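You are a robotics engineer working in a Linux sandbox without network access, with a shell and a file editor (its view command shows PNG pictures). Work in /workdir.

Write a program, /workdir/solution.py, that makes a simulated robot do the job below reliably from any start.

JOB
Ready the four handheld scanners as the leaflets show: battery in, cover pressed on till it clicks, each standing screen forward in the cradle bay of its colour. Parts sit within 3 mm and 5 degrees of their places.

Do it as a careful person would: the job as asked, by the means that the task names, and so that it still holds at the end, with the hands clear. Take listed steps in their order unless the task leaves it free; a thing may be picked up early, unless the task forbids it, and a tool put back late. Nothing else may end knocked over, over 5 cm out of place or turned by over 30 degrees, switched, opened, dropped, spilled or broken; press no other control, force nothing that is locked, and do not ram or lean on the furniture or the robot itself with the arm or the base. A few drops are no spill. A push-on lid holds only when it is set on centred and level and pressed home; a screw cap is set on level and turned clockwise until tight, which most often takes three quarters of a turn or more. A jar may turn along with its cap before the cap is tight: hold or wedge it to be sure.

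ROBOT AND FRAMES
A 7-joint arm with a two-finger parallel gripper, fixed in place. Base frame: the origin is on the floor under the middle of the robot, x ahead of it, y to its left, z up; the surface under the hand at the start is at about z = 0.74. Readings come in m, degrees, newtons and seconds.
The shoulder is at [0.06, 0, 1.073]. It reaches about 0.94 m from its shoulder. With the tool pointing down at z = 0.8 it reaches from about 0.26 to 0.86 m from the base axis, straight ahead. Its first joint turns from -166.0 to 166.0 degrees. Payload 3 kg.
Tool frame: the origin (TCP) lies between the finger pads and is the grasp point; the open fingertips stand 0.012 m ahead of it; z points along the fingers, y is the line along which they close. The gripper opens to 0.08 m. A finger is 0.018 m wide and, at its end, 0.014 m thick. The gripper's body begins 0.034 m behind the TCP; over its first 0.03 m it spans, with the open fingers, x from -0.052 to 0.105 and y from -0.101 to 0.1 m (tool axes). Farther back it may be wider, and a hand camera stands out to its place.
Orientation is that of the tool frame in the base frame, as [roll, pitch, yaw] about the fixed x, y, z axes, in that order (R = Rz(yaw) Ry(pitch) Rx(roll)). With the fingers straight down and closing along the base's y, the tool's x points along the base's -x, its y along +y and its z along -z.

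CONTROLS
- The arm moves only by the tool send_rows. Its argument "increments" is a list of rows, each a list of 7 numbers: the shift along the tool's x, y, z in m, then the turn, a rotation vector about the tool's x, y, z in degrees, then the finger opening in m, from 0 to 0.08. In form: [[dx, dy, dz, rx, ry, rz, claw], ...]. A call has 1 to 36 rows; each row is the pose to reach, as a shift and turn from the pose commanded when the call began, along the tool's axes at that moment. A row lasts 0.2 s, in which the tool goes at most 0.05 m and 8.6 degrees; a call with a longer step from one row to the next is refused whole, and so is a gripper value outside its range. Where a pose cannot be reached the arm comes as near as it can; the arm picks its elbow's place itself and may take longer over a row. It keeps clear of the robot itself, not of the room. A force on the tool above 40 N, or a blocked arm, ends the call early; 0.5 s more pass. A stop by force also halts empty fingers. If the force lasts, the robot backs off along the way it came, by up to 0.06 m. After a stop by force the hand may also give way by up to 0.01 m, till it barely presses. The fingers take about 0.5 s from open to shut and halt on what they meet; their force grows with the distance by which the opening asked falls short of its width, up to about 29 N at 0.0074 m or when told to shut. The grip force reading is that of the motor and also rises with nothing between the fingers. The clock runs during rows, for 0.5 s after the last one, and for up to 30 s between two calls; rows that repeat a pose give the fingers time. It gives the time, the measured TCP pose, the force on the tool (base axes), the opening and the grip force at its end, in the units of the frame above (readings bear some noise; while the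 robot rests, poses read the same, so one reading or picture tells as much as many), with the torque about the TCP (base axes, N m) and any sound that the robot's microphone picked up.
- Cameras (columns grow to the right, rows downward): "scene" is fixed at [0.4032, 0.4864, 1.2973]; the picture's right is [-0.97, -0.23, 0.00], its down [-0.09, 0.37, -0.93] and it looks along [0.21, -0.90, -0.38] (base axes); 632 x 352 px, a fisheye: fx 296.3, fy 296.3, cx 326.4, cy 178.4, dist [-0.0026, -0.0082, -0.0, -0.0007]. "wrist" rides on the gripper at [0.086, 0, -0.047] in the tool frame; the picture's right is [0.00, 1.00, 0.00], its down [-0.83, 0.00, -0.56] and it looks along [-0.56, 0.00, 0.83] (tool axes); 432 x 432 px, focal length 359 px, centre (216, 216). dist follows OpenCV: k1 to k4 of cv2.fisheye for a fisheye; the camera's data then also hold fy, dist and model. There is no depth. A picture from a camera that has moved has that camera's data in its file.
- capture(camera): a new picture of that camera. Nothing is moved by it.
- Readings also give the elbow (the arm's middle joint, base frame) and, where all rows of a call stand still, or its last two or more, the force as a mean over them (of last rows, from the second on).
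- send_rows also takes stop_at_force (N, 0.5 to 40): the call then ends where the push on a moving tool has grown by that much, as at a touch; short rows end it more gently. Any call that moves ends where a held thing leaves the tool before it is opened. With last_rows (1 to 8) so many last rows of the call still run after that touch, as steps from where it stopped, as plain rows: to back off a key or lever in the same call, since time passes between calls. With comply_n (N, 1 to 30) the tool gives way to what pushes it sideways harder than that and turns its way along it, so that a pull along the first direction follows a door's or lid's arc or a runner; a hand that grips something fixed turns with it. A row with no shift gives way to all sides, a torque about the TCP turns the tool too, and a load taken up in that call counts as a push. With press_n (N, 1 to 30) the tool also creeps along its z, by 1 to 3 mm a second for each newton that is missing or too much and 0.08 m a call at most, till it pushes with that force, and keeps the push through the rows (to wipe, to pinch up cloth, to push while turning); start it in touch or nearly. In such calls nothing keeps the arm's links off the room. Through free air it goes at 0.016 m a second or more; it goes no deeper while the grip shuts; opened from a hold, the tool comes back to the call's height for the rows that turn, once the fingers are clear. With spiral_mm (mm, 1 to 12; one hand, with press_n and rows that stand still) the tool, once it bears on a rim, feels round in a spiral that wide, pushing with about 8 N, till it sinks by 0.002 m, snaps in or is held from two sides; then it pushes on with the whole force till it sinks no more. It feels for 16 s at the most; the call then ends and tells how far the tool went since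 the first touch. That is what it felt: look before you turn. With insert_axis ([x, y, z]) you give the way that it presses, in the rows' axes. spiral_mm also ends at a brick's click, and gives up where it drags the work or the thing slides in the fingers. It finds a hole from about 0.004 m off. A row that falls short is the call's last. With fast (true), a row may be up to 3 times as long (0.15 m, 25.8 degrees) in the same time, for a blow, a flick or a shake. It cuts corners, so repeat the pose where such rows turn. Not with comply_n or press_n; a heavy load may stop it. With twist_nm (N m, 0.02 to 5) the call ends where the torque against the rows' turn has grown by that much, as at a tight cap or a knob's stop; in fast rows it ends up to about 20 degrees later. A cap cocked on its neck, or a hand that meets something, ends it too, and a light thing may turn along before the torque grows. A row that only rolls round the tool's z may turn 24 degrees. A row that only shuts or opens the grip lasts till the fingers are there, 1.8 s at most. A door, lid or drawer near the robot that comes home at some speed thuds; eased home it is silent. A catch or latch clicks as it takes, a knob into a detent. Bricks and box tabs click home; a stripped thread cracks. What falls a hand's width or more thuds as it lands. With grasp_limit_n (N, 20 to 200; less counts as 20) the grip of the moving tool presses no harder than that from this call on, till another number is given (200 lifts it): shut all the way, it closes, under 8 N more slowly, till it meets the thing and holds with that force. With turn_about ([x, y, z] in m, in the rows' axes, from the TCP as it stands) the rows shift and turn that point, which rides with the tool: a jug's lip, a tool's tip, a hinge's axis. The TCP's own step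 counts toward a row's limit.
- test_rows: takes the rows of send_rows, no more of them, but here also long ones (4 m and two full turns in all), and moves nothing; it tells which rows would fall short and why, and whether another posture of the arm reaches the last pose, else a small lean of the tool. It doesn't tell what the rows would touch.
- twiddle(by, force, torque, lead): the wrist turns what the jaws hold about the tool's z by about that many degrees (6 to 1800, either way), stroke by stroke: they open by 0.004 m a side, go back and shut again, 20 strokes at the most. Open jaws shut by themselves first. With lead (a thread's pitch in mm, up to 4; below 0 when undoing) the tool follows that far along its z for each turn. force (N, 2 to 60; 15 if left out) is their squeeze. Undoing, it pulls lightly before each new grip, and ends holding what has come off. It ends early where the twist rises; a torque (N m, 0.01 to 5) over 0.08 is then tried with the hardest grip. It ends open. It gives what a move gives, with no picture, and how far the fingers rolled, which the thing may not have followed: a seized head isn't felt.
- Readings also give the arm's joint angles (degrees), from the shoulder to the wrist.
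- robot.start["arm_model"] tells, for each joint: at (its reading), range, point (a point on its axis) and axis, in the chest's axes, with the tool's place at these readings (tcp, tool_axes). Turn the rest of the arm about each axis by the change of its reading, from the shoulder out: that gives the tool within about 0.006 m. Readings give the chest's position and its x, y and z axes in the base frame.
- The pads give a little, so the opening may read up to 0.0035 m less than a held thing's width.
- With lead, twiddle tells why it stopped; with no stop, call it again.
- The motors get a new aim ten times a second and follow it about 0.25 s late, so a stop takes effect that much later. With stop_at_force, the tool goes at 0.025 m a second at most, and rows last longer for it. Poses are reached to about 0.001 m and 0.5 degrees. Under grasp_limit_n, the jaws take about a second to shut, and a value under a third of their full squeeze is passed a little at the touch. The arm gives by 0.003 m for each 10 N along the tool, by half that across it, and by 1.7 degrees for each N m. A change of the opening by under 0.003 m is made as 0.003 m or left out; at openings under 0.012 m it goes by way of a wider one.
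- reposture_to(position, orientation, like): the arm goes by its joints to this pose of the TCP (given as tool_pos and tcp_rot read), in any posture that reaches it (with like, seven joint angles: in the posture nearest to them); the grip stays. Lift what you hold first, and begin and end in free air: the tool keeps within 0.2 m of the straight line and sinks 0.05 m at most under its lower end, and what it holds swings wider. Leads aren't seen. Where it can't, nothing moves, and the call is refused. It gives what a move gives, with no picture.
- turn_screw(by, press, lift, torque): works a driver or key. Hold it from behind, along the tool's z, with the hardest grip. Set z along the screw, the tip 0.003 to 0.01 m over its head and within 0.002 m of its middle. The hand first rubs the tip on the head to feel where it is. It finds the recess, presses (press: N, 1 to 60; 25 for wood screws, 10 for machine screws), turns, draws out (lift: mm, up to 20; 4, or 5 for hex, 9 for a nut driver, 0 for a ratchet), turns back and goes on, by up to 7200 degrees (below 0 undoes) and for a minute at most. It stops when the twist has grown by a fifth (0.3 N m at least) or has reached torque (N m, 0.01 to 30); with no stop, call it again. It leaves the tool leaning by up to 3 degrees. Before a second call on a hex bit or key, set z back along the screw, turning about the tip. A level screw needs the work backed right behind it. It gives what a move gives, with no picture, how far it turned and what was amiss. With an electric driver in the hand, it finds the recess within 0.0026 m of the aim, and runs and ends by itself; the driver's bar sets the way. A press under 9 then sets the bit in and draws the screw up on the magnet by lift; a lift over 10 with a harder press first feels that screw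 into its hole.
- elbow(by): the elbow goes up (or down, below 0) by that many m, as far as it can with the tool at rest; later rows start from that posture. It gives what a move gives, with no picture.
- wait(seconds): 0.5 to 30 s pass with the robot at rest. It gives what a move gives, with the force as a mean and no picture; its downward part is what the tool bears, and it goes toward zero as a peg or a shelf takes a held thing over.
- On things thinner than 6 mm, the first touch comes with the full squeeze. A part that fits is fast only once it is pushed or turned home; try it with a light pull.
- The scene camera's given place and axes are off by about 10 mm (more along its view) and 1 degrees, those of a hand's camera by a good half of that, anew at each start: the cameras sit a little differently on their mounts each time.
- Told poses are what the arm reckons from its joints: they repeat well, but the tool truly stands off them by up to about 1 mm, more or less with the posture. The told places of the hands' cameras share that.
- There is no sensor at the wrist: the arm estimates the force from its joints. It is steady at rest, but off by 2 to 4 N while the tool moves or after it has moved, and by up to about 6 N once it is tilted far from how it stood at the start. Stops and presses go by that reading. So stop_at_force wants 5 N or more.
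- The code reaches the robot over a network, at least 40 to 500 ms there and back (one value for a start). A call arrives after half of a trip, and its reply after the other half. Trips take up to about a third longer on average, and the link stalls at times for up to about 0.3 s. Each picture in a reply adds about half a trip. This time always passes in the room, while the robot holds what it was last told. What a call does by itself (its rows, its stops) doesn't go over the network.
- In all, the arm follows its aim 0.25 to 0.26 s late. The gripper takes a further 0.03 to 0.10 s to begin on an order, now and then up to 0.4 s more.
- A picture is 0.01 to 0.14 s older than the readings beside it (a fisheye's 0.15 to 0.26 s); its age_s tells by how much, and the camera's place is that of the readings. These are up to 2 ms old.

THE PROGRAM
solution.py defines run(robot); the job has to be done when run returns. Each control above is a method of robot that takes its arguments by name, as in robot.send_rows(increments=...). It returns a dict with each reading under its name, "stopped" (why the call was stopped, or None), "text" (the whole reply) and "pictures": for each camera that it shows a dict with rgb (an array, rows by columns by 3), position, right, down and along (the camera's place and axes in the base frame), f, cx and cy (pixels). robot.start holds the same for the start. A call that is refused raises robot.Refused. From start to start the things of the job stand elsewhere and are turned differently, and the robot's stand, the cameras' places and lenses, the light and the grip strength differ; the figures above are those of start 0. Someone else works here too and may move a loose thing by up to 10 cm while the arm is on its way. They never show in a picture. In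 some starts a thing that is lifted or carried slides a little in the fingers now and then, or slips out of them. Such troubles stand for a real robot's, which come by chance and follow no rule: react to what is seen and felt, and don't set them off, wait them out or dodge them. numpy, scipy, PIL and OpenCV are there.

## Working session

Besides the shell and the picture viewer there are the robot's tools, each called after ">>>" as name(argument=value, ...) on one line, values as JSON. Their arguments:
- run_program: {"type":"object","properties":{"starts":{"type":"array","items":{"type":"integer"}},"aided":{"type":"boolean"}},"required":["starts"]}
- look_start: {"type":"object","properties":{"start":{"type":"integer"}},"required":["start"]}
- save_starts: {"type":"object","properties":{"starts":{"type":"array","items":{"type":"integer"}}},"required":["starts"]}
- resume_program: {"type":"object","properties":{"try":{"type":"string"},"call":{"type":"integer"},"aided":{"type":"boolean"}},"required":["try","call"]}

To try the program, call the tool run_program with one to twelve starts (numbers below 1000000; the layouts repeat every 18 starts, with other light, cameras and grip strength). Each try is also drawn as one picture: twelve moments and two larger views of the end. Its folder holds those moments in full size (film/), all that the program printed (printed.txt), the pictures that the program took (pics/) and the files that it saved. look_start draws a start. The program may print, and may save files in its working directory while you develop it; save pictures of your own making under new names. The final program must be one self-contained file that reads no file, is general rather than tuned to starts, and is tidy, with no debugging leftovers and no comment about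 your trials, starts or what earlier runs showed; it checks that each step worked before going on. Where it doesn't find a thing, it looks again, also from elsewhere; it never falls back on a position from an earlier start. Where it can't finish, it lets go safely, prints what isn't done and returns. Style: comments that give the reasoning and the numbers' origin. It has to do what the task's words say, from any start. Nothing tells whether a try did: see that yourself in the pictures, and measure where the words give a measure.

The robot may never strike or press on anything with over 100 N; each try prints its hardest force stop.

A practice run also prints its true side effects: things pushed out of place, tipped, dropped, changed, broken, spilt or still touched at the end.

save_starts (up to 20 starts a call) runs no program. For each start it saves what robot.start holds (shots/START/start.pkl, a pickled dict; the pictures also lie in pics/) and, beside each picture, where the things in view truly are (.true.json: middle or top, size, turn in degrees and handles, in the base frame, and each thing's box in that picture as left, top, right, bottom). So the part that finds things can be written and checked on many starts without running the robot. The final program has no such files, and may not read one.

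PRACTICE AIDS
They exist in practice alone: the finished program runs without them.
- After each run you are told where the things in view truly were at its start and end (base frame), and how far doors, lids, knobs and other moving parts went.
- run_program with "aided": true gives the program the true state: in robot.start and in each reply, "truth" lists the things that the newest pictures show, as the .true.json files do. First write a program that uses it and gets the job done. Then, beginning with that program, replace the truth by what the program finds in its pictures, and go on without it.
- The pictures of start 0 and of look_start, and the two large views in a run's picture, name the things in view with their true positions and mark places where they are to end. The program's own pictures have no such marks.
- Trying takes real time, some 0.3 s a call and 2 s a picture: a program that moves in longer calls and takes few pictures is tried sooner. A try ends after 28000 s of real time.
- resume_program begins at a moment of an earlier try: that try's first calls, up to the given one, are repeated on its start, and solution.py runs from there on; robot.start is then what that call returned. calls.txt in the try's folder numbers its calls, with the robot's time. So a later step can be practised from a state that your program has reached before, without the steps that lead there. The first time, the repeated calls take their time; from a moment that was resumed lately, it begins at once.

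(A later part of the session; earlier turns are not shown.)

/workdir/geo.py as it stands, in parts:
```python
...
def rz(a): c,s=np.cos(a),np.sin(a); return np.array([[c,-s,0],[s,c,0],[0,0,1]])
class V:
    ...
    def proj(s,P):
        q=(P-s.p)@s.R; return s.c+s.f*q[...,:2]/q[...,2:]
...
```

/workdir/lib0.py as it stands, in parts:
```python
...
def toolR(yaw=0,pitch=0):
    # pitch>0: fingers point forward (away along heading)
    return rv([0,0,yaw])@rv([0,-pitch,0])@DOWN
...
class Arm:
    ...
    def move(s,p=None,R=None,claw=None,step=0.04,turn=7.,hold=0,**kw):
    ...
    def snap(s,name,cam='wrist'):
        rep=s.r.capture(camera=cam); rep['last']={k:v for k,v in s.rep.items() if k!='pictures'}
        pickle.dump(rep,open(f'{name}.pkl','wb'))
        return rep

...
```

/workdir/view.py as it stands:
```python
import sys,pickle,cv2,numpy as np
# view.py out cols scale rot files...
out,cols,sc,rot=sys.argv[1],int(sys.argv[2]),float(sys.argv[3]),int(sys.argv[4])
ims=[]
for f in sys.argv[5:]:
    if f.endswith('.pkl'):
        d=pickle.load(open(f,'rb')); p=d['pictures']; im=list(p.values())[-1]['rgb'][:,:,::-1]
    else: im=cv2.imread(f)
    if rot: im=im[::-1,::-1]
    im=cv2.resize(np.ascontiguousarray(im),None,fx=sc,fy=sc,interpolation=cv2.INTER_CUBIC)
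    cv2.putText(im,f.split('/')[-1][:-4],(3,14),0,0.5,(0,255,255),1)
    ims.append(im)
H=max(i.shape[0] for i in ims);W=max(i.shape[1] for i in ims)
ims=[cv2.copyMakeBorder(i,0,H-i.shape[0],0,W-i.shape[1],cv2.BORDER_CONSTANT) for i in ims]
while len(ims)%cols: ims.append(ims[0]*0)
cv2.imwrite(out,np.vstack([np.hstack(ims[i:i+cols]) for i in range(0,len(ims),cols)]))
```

View /workdir/tmp/a.png

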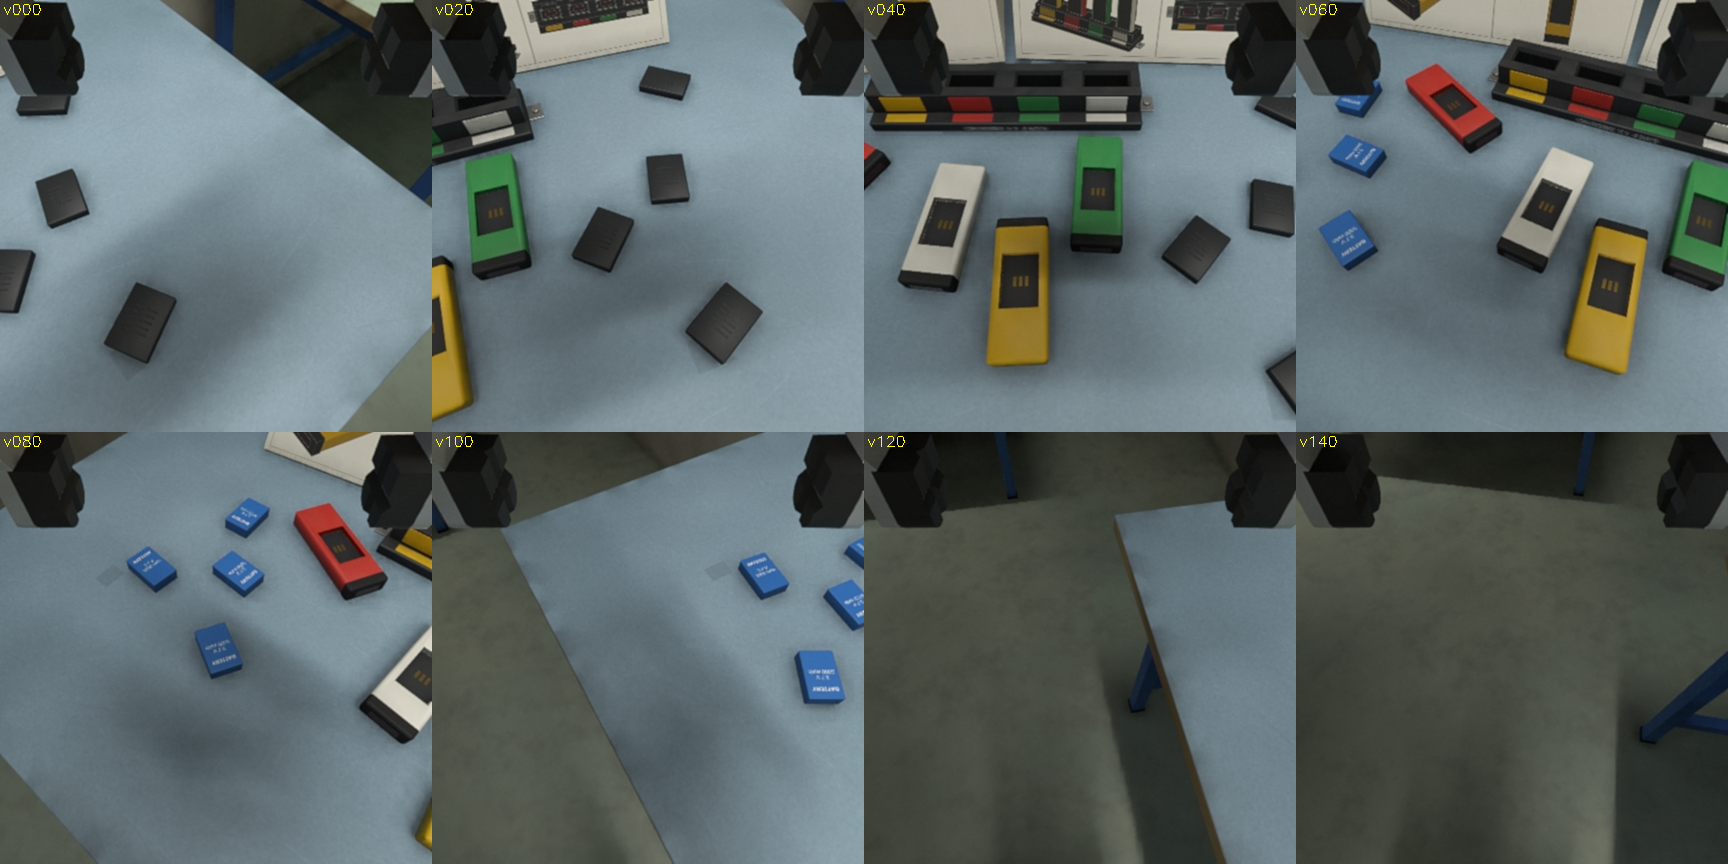

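View /workdir/tmp/b.png

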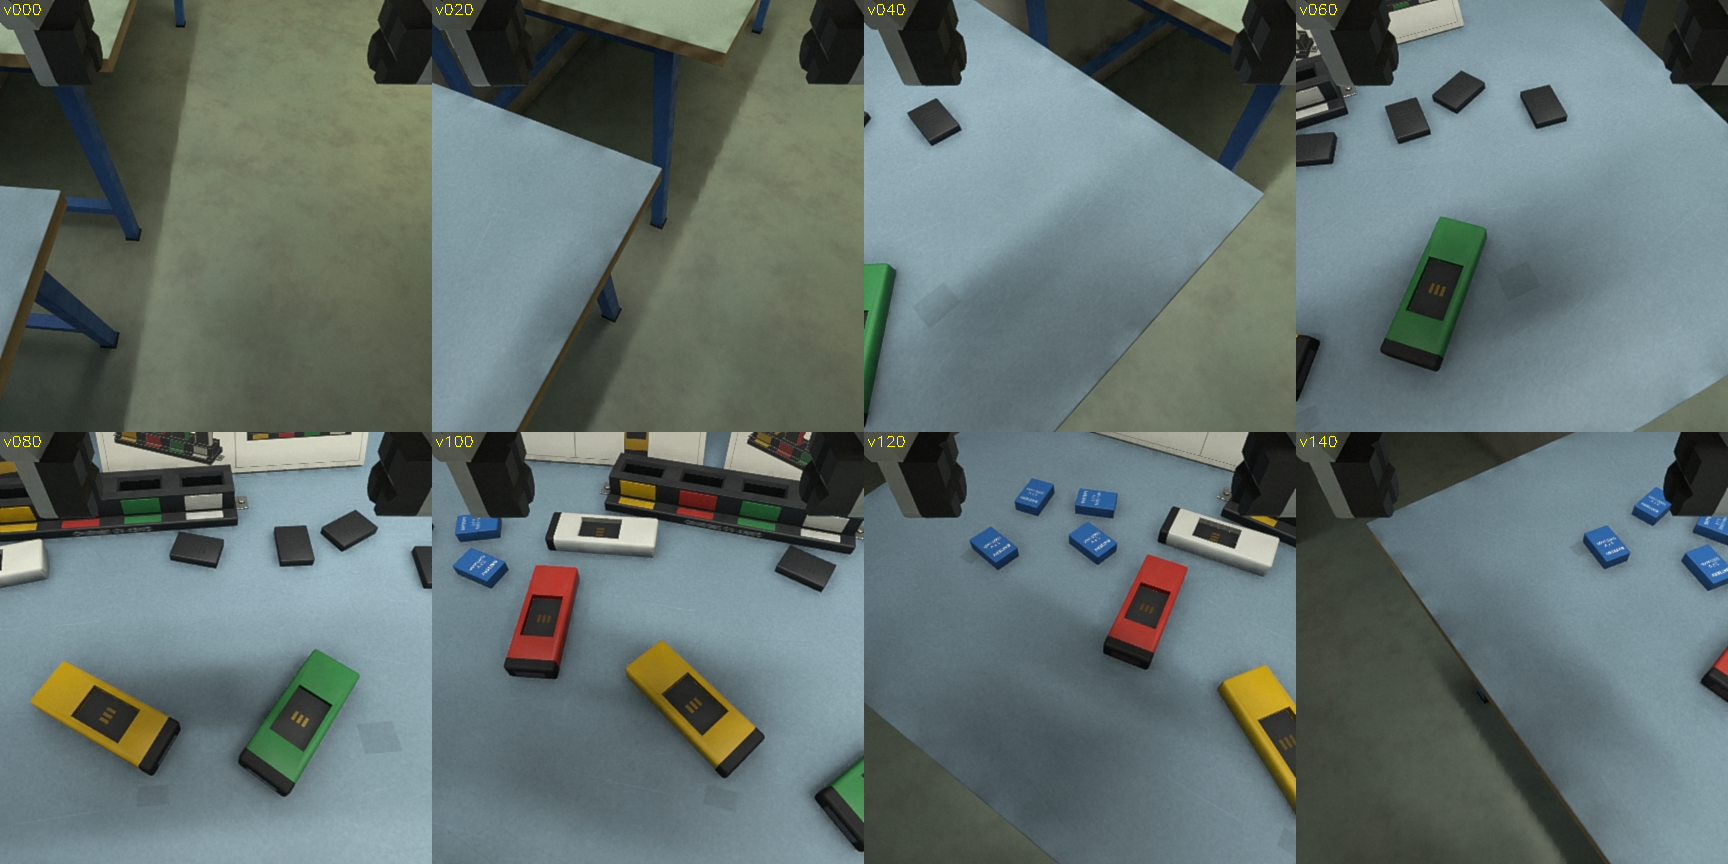

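```bash
cd /workdir && cat > e7.py <<'E'
def run(robot):
    a=Arm(robot)
    def at(az,r=0.42,z=1.05): return np.array([0.06+r*np.cos(np.radians(az)),r*np.sin(np.radians(az)),z])
    az0=np.degrees(np.arctan2(a.p[1],a.p[0]-0.06))
    L=list(range(-40,101,20))
    if az0>30:L=L[::-1]
    for az in np.linspace(az0,L[0],4)[1:-1]: a.move(at(az),toolR(az,0))
    for az in L:
        a.move(at(az),toolR(az,0),hold=1); a.snap(f'v{az+40:03d}')
E
sed 's/^        print(.mv.*$/        pass/' lib0.py > solution.py; cat e7.py >> solution.py; python3 view.py tmp/a.png 4 1 1 runs/005_start0/b*.pkl runs/005_start0/c*.pkl; ls runs/005_start0 runs/007_start0
```

```text
runs/005_start0:
b0.pkl
b1.pkl
b2.pkl
b3.pkl
b4.pkl
b5.pkl
b6.pkl
b7.pkl
c0.pkl
c1.pkl
c2.pkl
c3.pkl
c4.pkl
c5.pkl
c6.pkl
c7.pkl
c8.pkl
c9.pkl
calls.txt
film
film.png
pics
printed.txt
solution.py

runs/007_start0:
calls.txt
d0.pkl
d15.pkl
d25.pkl
d30.pkl
d31.pkl
d32.pkl
e0.pkl
e1.pkl
e2.pkl
e3.pkl
e4.pkl
e5.pkl
f0.pkl
f1.pkl
f2.pkl
f3.pkl
film
film.png
pics
printed.txt
solution.py
```

>>> run_program(starts=[27,28,29,30,31,32,33,34,35], aided=true)

```text
start 27: the program ran to its end; ended at 16 s after 18 calls; force stops 0; side effects: none; picture: runs/009_start27/film.png
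truly, at the start (base frame, m): yellow handheld scanner middle [0.616, 0.34, 0.752], turned 151.0 degrees; blue battery middle [0.41, 0.346, 0.748], turned 27.0 degrees; red handheld scanner middle [0.535, 0.206, 0.752], turned -85.0 degrees; blue battery middle [0.689, 0.192, 0.748], turned -147.0 degrees; green handheld scanner middle [0.499, -0.084, 0.752], turned -152.0 degrees; blue battery middle [0.742, 0.522, 0.748], turned 7.0 degrees; white handheld scanner middle [0.634, 0.047, 0.752], turned 95.0 degrees; blue battery middle [0.772, 0.312, 0.748], turned 143.0 degrees; black battery cover middle [0.615, -0.331, 0.746], turned 160.0 degrees; black battery cover middle [0.511, -0.332, 0.746], turned -171.0 degrees; black battery cover middle [0.704, -0.213, 0.746], turned -36.0 degrees; black battery cover middle [0.722, -0.378, 0.746], turned -143.0 degrees
truly, at the end (base frame, m): yellow handheld scanner middle [0.616, 0.34, 0.752], turned 151.0 degrees; blue battery middle [0.41, 0.346, 0.748], turned 27.0 degrees; red handheld scanner middle [0.535, 0.206, 0.752], turned -85.0 degrees; blue battery middle [0.689, 0.192, 0.748], turned -147.0 degrees; green handheld scanner middle [0.499, -0.084, 0.752], turned -152.0 degrees; blue battery middle [0.742, 0.522, 0.748], turned 7.0 degrees; white handheld scanner middle [0.634, 0.047, 0.752], turned 95.0 degrees; blue battery middle [0.772, 0.312, 0.748], turned 143.0 degrees; black battery cover middle [0.615, -0.331, 0.746], turned 160.0 degrees; black battery cover middle [0.511, -0.332, 0.746], turned -171.0 degrees; black battery cover middle [0.704, -0.213, 0.746], turned -36.0 degrees; black battery cover middle [0.722, -0.378, 0.746], turned -143.0 degrees

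start 28: the program ran to its end; ended at 18 s after 18 calls; force stops 0; side effects: none; picture: runs/009_start28/film.png
truly, at the start (base frame, m): yellow handheld scanner middle [0.633, 0.006, 0.752], turned 79.0 degrees; blue battery middle [0.681, 0.33, 0.748], turned 87.0 degrees; red handheld scanner middle [0.566, 0.238, 0.752], turned -24.0 degrees; blue battery middle [0.786, 0.394, 0.748], turned -33.0 degrees; green handheld scanner middle [0.685, -0.295, 0.752], turned 0.0 degrees; blue battery middle [0.449, 0.329, 0.748], turned -119.0 degrees; white handheld scanner middle [0.551, 0.106, 0.752], turned -88.0 degrees; blue battery middle [0.644, 0.486, 0.748], turned 85.0 degrees; black battery cover middle [0.479, -0.024, 0.746], turned -79.0 degrees; black battery cover middle [0.599, -0.344, 0.746], turned 145.0 degrees; black battery cover middle [0.788, -0.252, 0.746], turned -137.0 degrees; black battery cover middle [0.482, -0.111, 0.746], turned -11.0 degrees
truly, at the end (base frame, m): yellow handheld scanner middle [0.633, 0.006, 0.752], turned 79.0 degrees; blue battery middle [0.681, 0.33, 0.748], turned 87.0 degrees; red handheld scanner middle [0.566, 0.238, 0.752], turned -24.0 degrees; blue battery middle [0.786, 0.394, 0.748], turned -33.0 degrees; green handheld scanner middle [0.685, -0.295, 0.752], turned 0.0 degrees; blue battery middle [0.449, 0.329, 0.748], turned -119.0 degrees; white handheld scanner middle [0.551, 0.106, 0.752], turned -88.0 degrees; blue battery middle [0.644, 0.486, 0.748], turned 85.0 degrees; black battery cover middle [0.479, -0.024, 0.746], turned -79.0 degrees; black battery cover middle [0.599, -0.344, 0.746], turned 145.0 degrees; black battery cover middle [0.788, -0.252,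 0.746], turned -137.0 degrees; black battery cover middle [0.482, -0.111, 0.746], turned -11.0 degrees

start 29: the program ran to its end; ended at 17 s after 18 calls; force stops 0; side effects: none; picture: runs/009_start29/film.png
truly, at the start (base frame, m): yellow handheld scanner middle [0.627, -0.052, 0.752], turned 93.0 degrees; blue battery middle [0.447, 0.206, 0.748], turned -175.0 degrees; red handheld scanner middle [0.593, 0.165, 0.752], turned 56.0 degrees; blue battery middle [0.762, 0.326, 0.748], turned 179.0 degrees; green handheld scanner middle [0.624, -0.128, 0.752], turned 89.0 degrees; blue battery middle [0.688, 0.353, 0.748], turned 113.0 degrees; white handheld scanner middle [0.512, 0.055, 0.752], turned 89.0 degrees; blue battery middle [0.443, 0.336, 0.748], turned 99.0 degrees; black battery cover middle [0.615, -0.209, 0.746], turned 109.0 degrees; black battery cover middle [0.48, -0.341, 0.746], turned -155.0 degrees; black battery cover middle [0.754, -0.283, 0.746], turned 67.0 degrees; black battery cover middle [0.709, -0.4, 0.746], turned 16.0 degrees
truly, at the end (base frame, m): yellow handheld scanner middle [0.627, -0.052, 0.752], turned 93.0 degrees; blue battery middle [0.447, 0.206, 0.748], turned -175.0 degrees; blue battery middle [0.762, 0.326, 0.748], turned 179.0 degrees; green handheld scanner middle [0.624, -0.128, 0.752], turned 89.0 degrees; white handheld scanner middle [0.512, 0.055, 0.752], turned 89.0 degrees; blue battery middle [0.443, 0.336, 0.748], turned 99.0 degrees; black battery cover middle [0.615, -0.209, 0.746], turned 109.0 degrees; black battery cover middle [0.48, -0.341, 0.746], turned -155.0 degrees; black battery cover middle [0.754, -0.283, 0.746], turned 67.0 degrees; black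 battery cover middle [0.709, -0.4, 0.746], turned 16.0 degrees

start 30: the program ran to its end; ended at 17 s after 18 calls; force stops 0; side effects: none; picture: runs/009_start30/film.png
truly, at the start (base frame, m): yellow handheld scanner middle [0.534, 0.012, 0.752], turned -97.0 degrees; blue battery middle [0.677, 0.298, 0.748], turned -150.0 degrees; red handheld scanner middle [0.625, 0.179, 0.752], turned 89.0 degrees; blue battery middle [0.562, 0.351, 0.748], turned 7.0 degrees; green handheld scanner middle [0.743, -0.188, 0.752], turned 72.0 degrees; blue battery middle [0.64, 0.439, 0.748], turned -160.0 degrees; white handheld scanner middle [0.616, 0.098, 0.752], turned 91.0 degrees; blue battery middle [0.79, 0.343, 0.748], turned 51.0 degrees; black battery cover middle [0.534, -0.344, 0.746], turned -25.0 degrees; black battery cover middle [0.574, -0.237, 0.746], turned -36.0 degrees; black battery cover middle [0.398, -0.028, 0.746], turned 69.0 degrees; black battery cover middle [0.676, -0.335, 0.746], turned -21.0 degrees
truly, at the end (base frame, m): yellow handheld scanner middle [0.534, 0.012, 0.752], turned -97.0 degrees; blue battery middle [0.677, 0.298, 0.748], turned -150.0 degrees; red handheld scanner middle [0.625, 0.179, 0.752], turned 89.0 degrees; blue battery middle [0.562, 0.351, 0.748], turned 7.0 degrees; green handheld scanner middle [0.743, -0.188, 0.752], turned 72.0 degrees; blue battery middle [0.64, 0.439, 0.748], turned -160.0 degrees; white handheld scanner middle [0.616, 0.098, 0.752], turned 91.0 degrees; blue battery middle [0.79, 0.343, 0.748], turned 51.0 degrees; black battery cover middle [0.534, -0.344, 0.746], turned -25.0 degrees; black battery cover middle [0.574, -0.237, 0.746], turned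 -36.0 degrees; black battery cover middle [0.398, -0.028, 0.746], turned 69.0 degrees; black battery cover middle [0.676, -0.335, 0.746], turned -21.0 degrees

start 31: the program ran to its end; ended at 21 s after 18 calls; force stops 0; side effects: none; picture: runs/009_start31/film.png
truly, at the start (base frame, m): yellow handheld scanner middle [0.607, -0.045, 0.752], turned 101.0 degrees; blue battery middle [0.631, 0.213, 0.748], turned 86.0 degrees; red handheld scanner middle [0.604, 0.06, 0.752], turned 78.0 degrees; blue battery middle [0.777, 0.335, 0.748], turned -85.0 degrees; green handheld scanner middle [0.614, -0.157, 0.752], turned 105.0 degrees; blue battery middle [0.771, 0.242, 0.748], turned -34.0 degrees; white handheld scanner middle [0.42, 0.177, 0.752], turned -42.0 degrees; blue battery middle [0.581, 0.39, 0.748], turned 62.0 degrees; black battery cover middle [0.628, -0.313, 0.746], turned -102.0 degrees; black battery cover middle [0.478, -0.288, 0.746], turned 22.0 degrees; black battery cover middle [0.759, -0.265, 0.746], turned 106.0 degrees; black battery cover middle [0.784, -0.379, 0.746], turned -18.0 degrees
truly, at the end (base frame, m): yellow handheld scanner middle [0.607, -0.045, 0.752], turned 101.0 degrees; blue battery middle [0.631, 0.213, 0.748], turned 86.0 degrees; red handheld scanner middle [0.604, 0.06, 0.752], turned 78.0 degrees; blue battery middle [0.777, 0.335, 0.748], turned -85.0 degrees; green handheld scanner middle [0.614, -0.157, 0.752], turned 105.0 degrees; blue battery middle [0.771, 0.242, 0.748], turned -34.0 degrees; white handheld scanner middle [0.42, 0.177, 0.752], turned -42.0 degrees; blue battery middle [0.581, 0.39, 0.748], turned 62.0 degrees; black battery cover middle [0.628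, -0.313, 0.746], turned -102.0 degrees; black battery cover middle [0.478, -0.288, 0.746], turned 22.0 degrees; black battery cover middle [0.759, -0.265, 0.746], turned 106.0 degrees; black battery cover middle [0.784, -0.379, 0.746], turned -18.0 degrees

start 32: the program ran to its end; ended at 17 s after 18 calls; force stops 0; side effects: none; picture: runs/009_start32/film.png
truly, at the start (base frame, m): yellow handheld scanner middle [0.599, 0.031, 0.752], turned 105.0 degrees; blue battery middle [0.744, 0.352, 0.748], turned -104.0 degrees; red handheld scanner middle [0.442, 0.282, 0.752], turned 51.0 degrees; blue battery middle [0.742, 0.474, 0.748], turned 20.0 degrees; green handheld scanner middle [0.423, -0.005, 0.752], turned 73.0 degrees; blue battery middle [0.645, 0.401, 0.748], turned 179.0 degrees; white handheld scanner middle [0.617, 0.257, 0.752], turned 150.0 degrees; blue battery middle [0.515, 0.52, 0.748], turned 106.0 degrees; black battery cover middle [0.445, -0.202, 0.746], turned 107.0 degrees; black battery cover middle [0.533, -0.215, 0.746], turned 11.0 degrees; black battery cover middle [0.639, -0.106, 0.746], turned 91.0 degrees; black battery cover middle [0.67, -0.198, 0.746], turned 135.0 degrees
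truly, at the end (base frame, m): yellow handheld scanner middle [0.599, 0.031, 0.752], turned 105.0 degrees; blue battery middle [0.744, 0.352, 0.748], turned -104.0 degrees; red handheld scanner middle [0.442, 0.282, 0.752], turned 51.0 degrees; blue battery middle [0.742, 0.474, 0.748], turned 20.0 degrees; green handheld scanner middle [0.423, -0.005, 0.752], turned 73.0 degrees; blue battery middle [0.645, 0.401, 0.748], turned 179.0 degrees; white handheld scanner middle [0.617, 0.257, 0.752], turned 150.0 degrees; blue battery middle [0.515, 0.52, 0.748], turned 106.0 degrees; black battery cover middle [0.445, -0.202, 0.746], turned 107.0 degrees; black battery cover middle [0.533, -0.215, 0.746], turned 11.0 degrees; black battery cover middle [0.639, -0.106, 0.746], turned 91.0 degrees; black battery cover middle [0.67, -0.198, 0.746], turned 135.0 degrees

start 33: the program ran to its end; ended at 18 s after 18 calls; force stops 0; side effects: none; picture: runs/009_start33/film.png
truly, at the start (base frame, m): yellow handheld scanner middle [0.602, 0.044, 0.752], turned 90.0 degrees; blue battery middle [0.65, 0.417, 0.748], turned -157.0 degrees; red handheld scanner middle [0.55, 0.276, 0.752], turned -126.0 degrees; blue battery middle [0.679, 0.201, 0.748], turned 179.0 degrees; green handheld scanner middle [0.597, -0.039, 0.752], turned 91.0 degrees; blue battery middle [0.408, 0.328, 0.748], turned -112.0 degrees; white handheld scanner middle [0.558, 0.122, 0.752], turned -87.0 degrees; blue battery middle [0.518, 0.529, 0.748], turned 19.0 degrees; black battery cover middle [0.668, -0.312, 0.746], turned -99.0 degrees; black battery cover middle [0.382, -0.159, 0.746], turned 178.0 degrees; black battery cover middle [0.46, -0.043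, 0.746], turned 173.0 degrees; black battery cover middle [0.725, -0.216, 0.746], turned -111.0 degrees
truly, at the end (base frame, m): yellow handheld scanner middle [0.602, 0.044, 0.752], turned 90.0 degrees; blue battery middle [0.65, 0.417, 0.748], turned -157.0 degrees; red handheld scanner middle [0.55, 0.276, 0.752], turned -126.0 degrees; blue battery middle [0.679, 0.201, 0.748], turned 179.0 degrees; green handheld scanner middle [0.597, -0.039, 0.752], turned 91.0 degrees; blue battery middle [0.408, 0.328, 0.748], turned -112.0 degrees; white handheld scanner middle [0.558, 0.122, 0.752], turned -87.0 degrees; blue battery middle [0.518, 0.529, 0.748], turned 19.0 degrees; black battery cover middle [0.668, -0.312, 0.746], turned -99.0 degrees; black battery cover middle [0.382, -0.159, 0.746], turned 178.0 degrees; black battery cover middle [0.46, -0.043, 0.746], turned 173.0 degrees; black battery cover middle [0.725, -0.216, 0.746], turned -111.0 degrees

start 34: the program ran to its end; ended at 24 s after 18 calls; force stops 0; side effects: none; picture: runs/009_start34/film.png
truly, at the start (base frame, m): yellow handheld scanner middle [0.521, 0.365, 0.752], turned -51.0 degrees; blue battery middle [0.233, 0.622, 0.748], turned -7.0 degrees; red handheld scanner middle [0.38, 0.605, 0.752], turned 111.0 degrees; blue battery middle [0.305, 0.466, 0.748], turned 166.0 degrees; green handheld scanner middle [0.545, 0.222, 0.752], turned -48.0 degrees; blue battery middle [0.353, 0.728, 0.748], turned -103.0 degrees; white handheld scanner middle [0.436, 0.473, 0.752], turned 133.0 degrees; blue battery middle [0.276, 0.803, 0.748], turned 9.0 degrees; black battery cover middle [0.768, 0.133, 0.746], turned -143.0 degrees; black battery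 cover middle [0.685, 0.262, 0.746], turned -51.0 degrees; black battery cover middle [0.728, 0.327, 0.746], turned 41.0 degrees; black battery cover middle [0.79, 0.24, 0.746], turned -89.0 degrees
truly, at the end (base frame, m): yellow handheld scanner middle [0.521, 0.365, 0.752], turned -51.0 degrees; blue battery middle [0.233, 0.622, 0.748], turned -7.0 degrees; red handheld scanner middle [0.38, 0.605, 0.752], turned 111.0 degrees; blue battery middle [0.305, 0.466, 0.748], turned 166.0 degrees; green handheld scanner middle [0.545, 0.222, 0.752], turned -48.0 degrees; blue battery middle [0.353, 0.728, 0.748], turned -103.0 degrees; white handheld scanner middle [0.436, 0.473, 0.752], turned 133.0 degrees; blue battery middle [0.276, 0.803, 0.748], turned 9.0 degrees; black battery cover middle [0.768, 0.133, 0.746], turned -143.0 degrees; black battery cover middle [0.685, 0.262, 0.746], turned -51.0 degrees; black battery cover middle [0.728, 0.327, 0.746], turned 41.0 degrees; black battery cover middle [0.79, 0.24, 0.746], turned -89.0 degrees

start 35: the program ran to its end; ended at 20 s after 18 calls; force stops 0; side effects: none; picture: runs/009_start35/film.png
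truly, at the start (base frame, m): yellow handheld scanner middle [0.628, -0.092, 0.752], turned 94.0 degrees; blue battery middle [0.47, -0.02, 0.748], turned 44.0 degrees; red handheld scanner middle [0.5, 0.166, 0.752], turned -11.0 degrees; blue battery middle [0.403, 0.186, 0.748], turned 178.0 degrees; green handheld scanner middle [0.628, -0.231, 0.752], turned 44.0 degrees; blue battery middle [0.65, 0.141, 0.748], turned -173.0 degrees; white handheld scanner middle [0.625, 0.008, 0.752], turned 85.0 degrees; blue battery middle [0.612, 0.35, 0.748], turned 101.0 degrees; black battery cover middle [0.669, -0.485, 0.746], turned 30.0 degrees; black battery cover middle [0.451, -0.169, 0.746], turned -80.0 degrees; black battery cover middle [0.473, -0.394, 0.746], turned -13.0 degrees; black battery cover middle [0.609, -0.358, 0.746], turned 68.0 degrees
truly, at the end (base frame, m): yellow handheld scanner middle [0.628, -0.092, 0.752], turned 94.0 degrees; blue battery middle [0.47, -0.02, 0.748], turned 44.0 degrees; red handheld scanner middle [0.5, 0.166, 0.752], turned -11.0 degrees; blue battery middle [0.403, 0.186, 0.748], turned 178.0 degrees; green handheld scanner middle [0.628, -0.231, 0.752], turned 44.0 degrees; blue battery middle [0.65, 0.141, 0.748], turned -173.0 degrees; white handheld scanner middle [0.625, 0.008, 0.752], turned 85.0 degrees; blue battery middle [0.612, 0.35, 0.748], turned 101.0 degrees; black battery cover middle [0.669, -0.485, 0.746], turned 30.0 degrees; black battery cover middle [0.451, -0.169, 0.746], turned -80.0 degrees; black battery cover middle [0.473, -0.394, 0.746], turned -13.0 degrees; black battery cover middle [0.609, -0.358, 0.746], turned 68.0 degrees
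```

View /workdir/tmp/a.png

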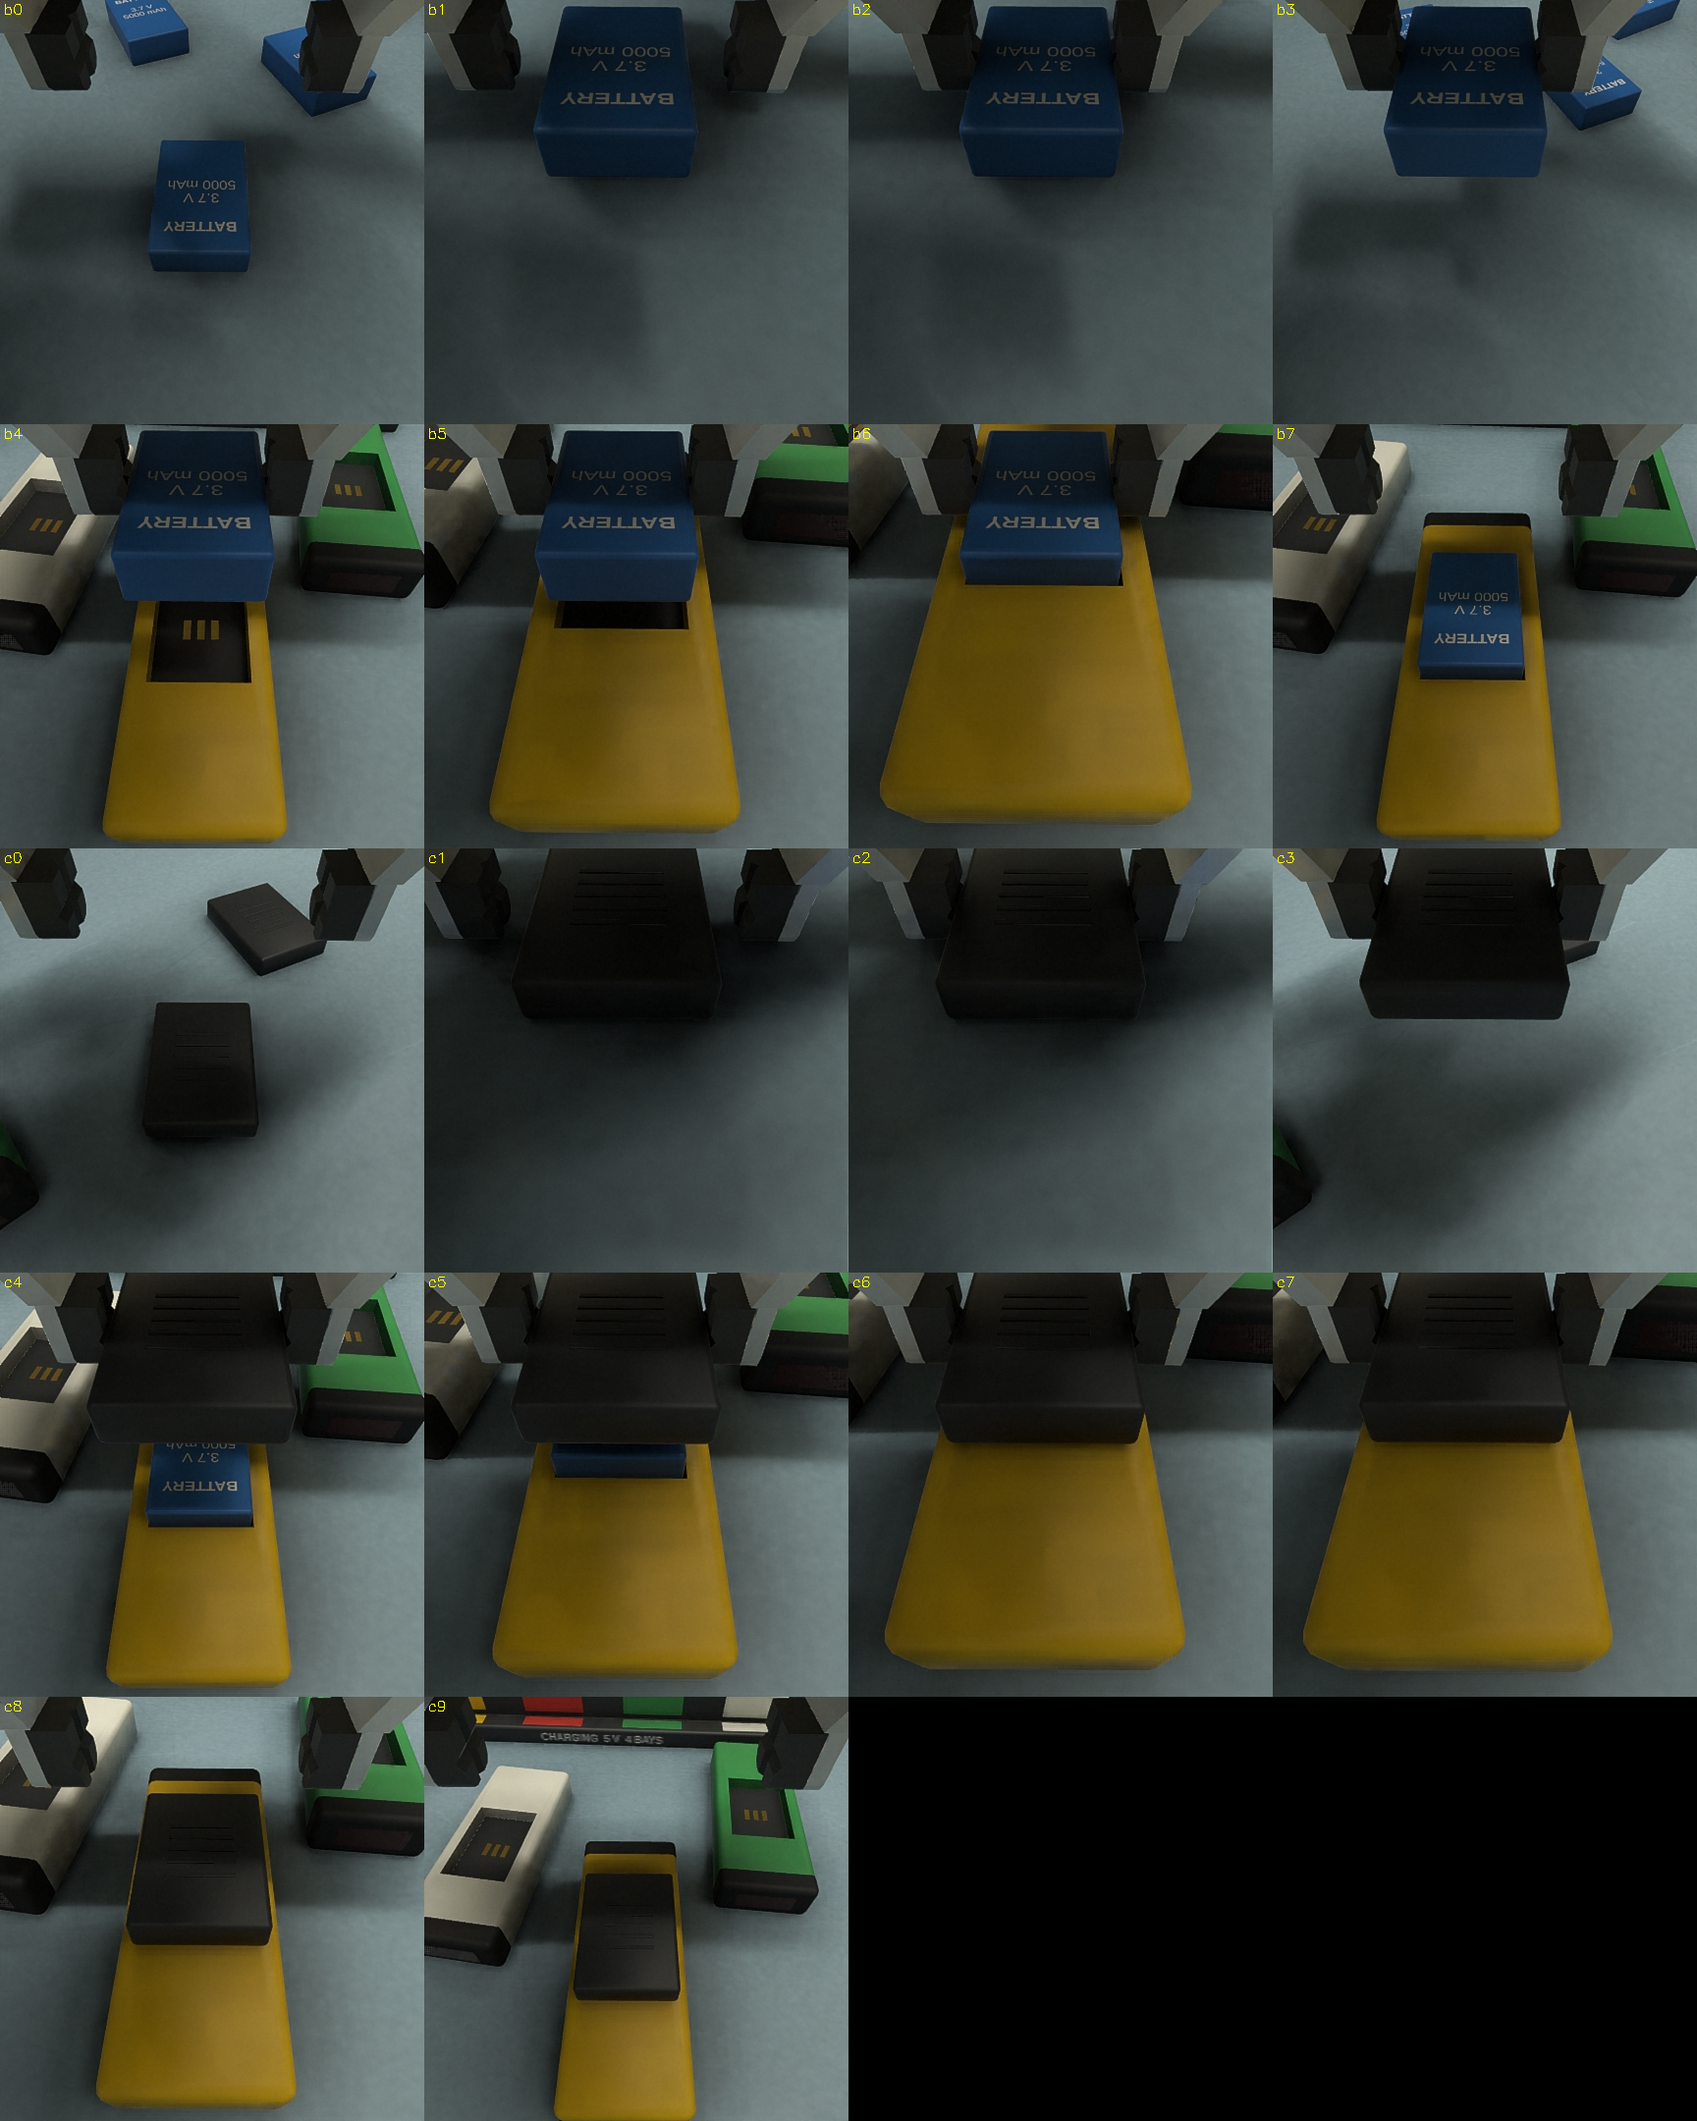

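```bash
cd /workdir && cat > st1.py <<'E'
import glob,pickle,numpy as np,cv2
from geo import V,rz
import matplotlib; matplotlib.use('Agg'); import matplotlib.pyplot as plt
fig,ax=plt.subplots(2,2,figsize=(16,14)); ax=ax.ravel()
col=dict(yellow='y',red='r',green='g',white='c',blue='b',black='k',table='m')
for d in sorted(glob.glob('runs/00[89]_*')):
    S={k:[] for k in col}
    allT={}
    for f in sorted(glob.glob(d+'/v*.pkl')):
        for t in pickle.load(open(f,'rb'))['truth']: allT[tuple(t['centre'])]=t
    meds=[]
    for f in sorted(glob.glob(d+'/v*.pkl')):
        v=V(f); im=cv2.GaussianBlur(v.rgb,(0,0),1); tb=[]
        for t in v.d['truth']:
            k=t['name'].split()[0]; R=rz(np.radians(t['yaw']+90)); c=np.array(t['centre']); top=t['size'][2]/2
            if 'scanner' in t['name']: L=[[-0.05,y,top] for y in(-.012,0,.012)]+[[0.047,0,top]]
            else: L=[[x,y,top] for x in(-.018,0,.018) for y in (-.009,.009)]
            for kk,P in((k,np.array(L)@R.T+c),('table',np.array([[x,y,-top] for x,y in ((-0.01,0.05),(0.01,-0.05),(0.01,0.055),(-0.01,-0.055))])@R.T+c)):
                for u,w in v.proj(P):
                    if 5<u<426 and 5<w<325: S[kk].append(im[int(w),int(u)]); 
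                    if 5<u<426 and 5<w<325 and kk=='table': tb.append(im[int(w),int(u)])
        if len(tb)>8: meds.append(np.median(tb,0).round().astype(int).tolist())
    T=np.median(S['table'],0); print(d[-2:],T.round(),np.round(np.log(T[[0,2]]/T[1]),2),meds[:3])
    for k in col:
        X=np.array(S[k]); 
        for j,Y in enumerate((np.log(X+4)-np.log(128),np.log(X+4)-np.log(T+4))):
            ax[2*j].plot(Y[:,0]-Y[:,1],Y[:,2]-Y[:,1],'.',color=col[k],ms=2)
            ax[2*j+1].plot(Y[:,0]-Y[:,2],Y.max(1),'.',color=col[k],ms=2)
for a in ax:a.grid()
plt.tight_layout();plt.savefig('tmp/a.png',dpi=80)
E
python3 st1.py
```

```text
Traceback (most recent call last):
  File "/workdir/st1.py", line 3, in <module>
    import matplotlib; matplotlib.use('Agg'); import matplotlib.pyplot as plt
    ^^^^^^^^^^^^^^^^^
ModuleNotFoundError: No module named 'matplotlib'
```

```bash
cd /workdir && cat > plot.py <<'E'
import numpy as np,cv2
class P:
    def __init__(s,x0,x1,y0,y1,step=0.5,n=700):
        s.a=(x0,x1,y0,y1);s.n=n;s.im=np.full((n,n,3),235,np.uint8)
        for x in np.arange(np.ceil(x0/step)*step,x1,step): u=s.uv(x,y0)[0];cv2.line(s.im,(u,0),(u,n),(190,190,190));cv2.putText(s.im,'%.2g'%x,(u,n-4),0,.4,(0,0,0))
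        for y in np.arange(np.ceil(y0/step)*step,y1,step): v=s.uv(x0,y)[1];cv2.line(s.im,(0,v),(n,v),(190,190,190));cv2.putText(s.im,'%.2g'%y,(2,v),0,.4,(0,0,0))
    def uv(s,x,y): x0,x1,y0,y1=s.a; return int((x-x0)/(x1-x0)*s.n),int((y1-y)/(y1-y0)*s.n)
    def dots(s,X,Y,c):
        for x,y in zip(X,Y): cv2.circle(s.im,s.uv(x,y),1,c,-1)
E
sed -i 's/^import matplotlib.*$/from plot import P as PL/; s/^fig,ax.*$/ax=[PL(-2.5,2,-2.5,1.5),PL(-2.5,2.5,-2.5,1.2),PL(-2.5,2,-2.5,1.5),PL(-2.5,2.5,-2.5,1.2)]/; s/^col=.*$/col=dict(table=(255,0,255),yellow=(0,170,200),red=(0,0,255),green=(0,160,0),white=(200,200,0),blue=(255,0,0),black=(0,0,0))/; s/\.plot(\(.*\),.\..,color=col\[k\],ms=2)/.dots(\1,col[k])/; /^for a in ax/d; s/^plt.tight.*$/cv2.imwrite("tmp\/a.png",np.vstack([np.hstack([a.im for a in ax[:2]]),np.hstack([a.im for a in ax[2:]])]))/' st1.py; python3 st1.py
```

```text
18 [115. 132. 141.] [-0.14  0.06] [[141, 161, 170], [118, 137, 146], [106, 124, 132]]
19 [ 97. 121. 140.] [-0.22  0.15] [[107, 133, 153], [94, 118, 137], [93, 116, 135]]
20 [115. 137. 149.] [-0.18  0.08] [[119, 143, 151], [131, 156, 165], [109, 130, 142]]
21 [128. 150. 156.] [-0.16  0.04] [[138, 161, 169], [137, 161, 168], [126, 151, 158]]
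22 [130. 157. 163.] [-0.19  0.04] [[167, 197, 205], [145, 174, 180], [118, 144, 150]]Traceback (most recent call last):
  File "/workdir/st1.py", line 26, in <module>
    for j,Y in enumerate((np.log(X+4)-np.log(128),np.log(X+4)-np.log(T+4))):
                                                  ~~~~~~~~~~~^~~~~~~~~~~~
ValueError: operands could not be broadcast together with shapes (0,) (3,) 
```

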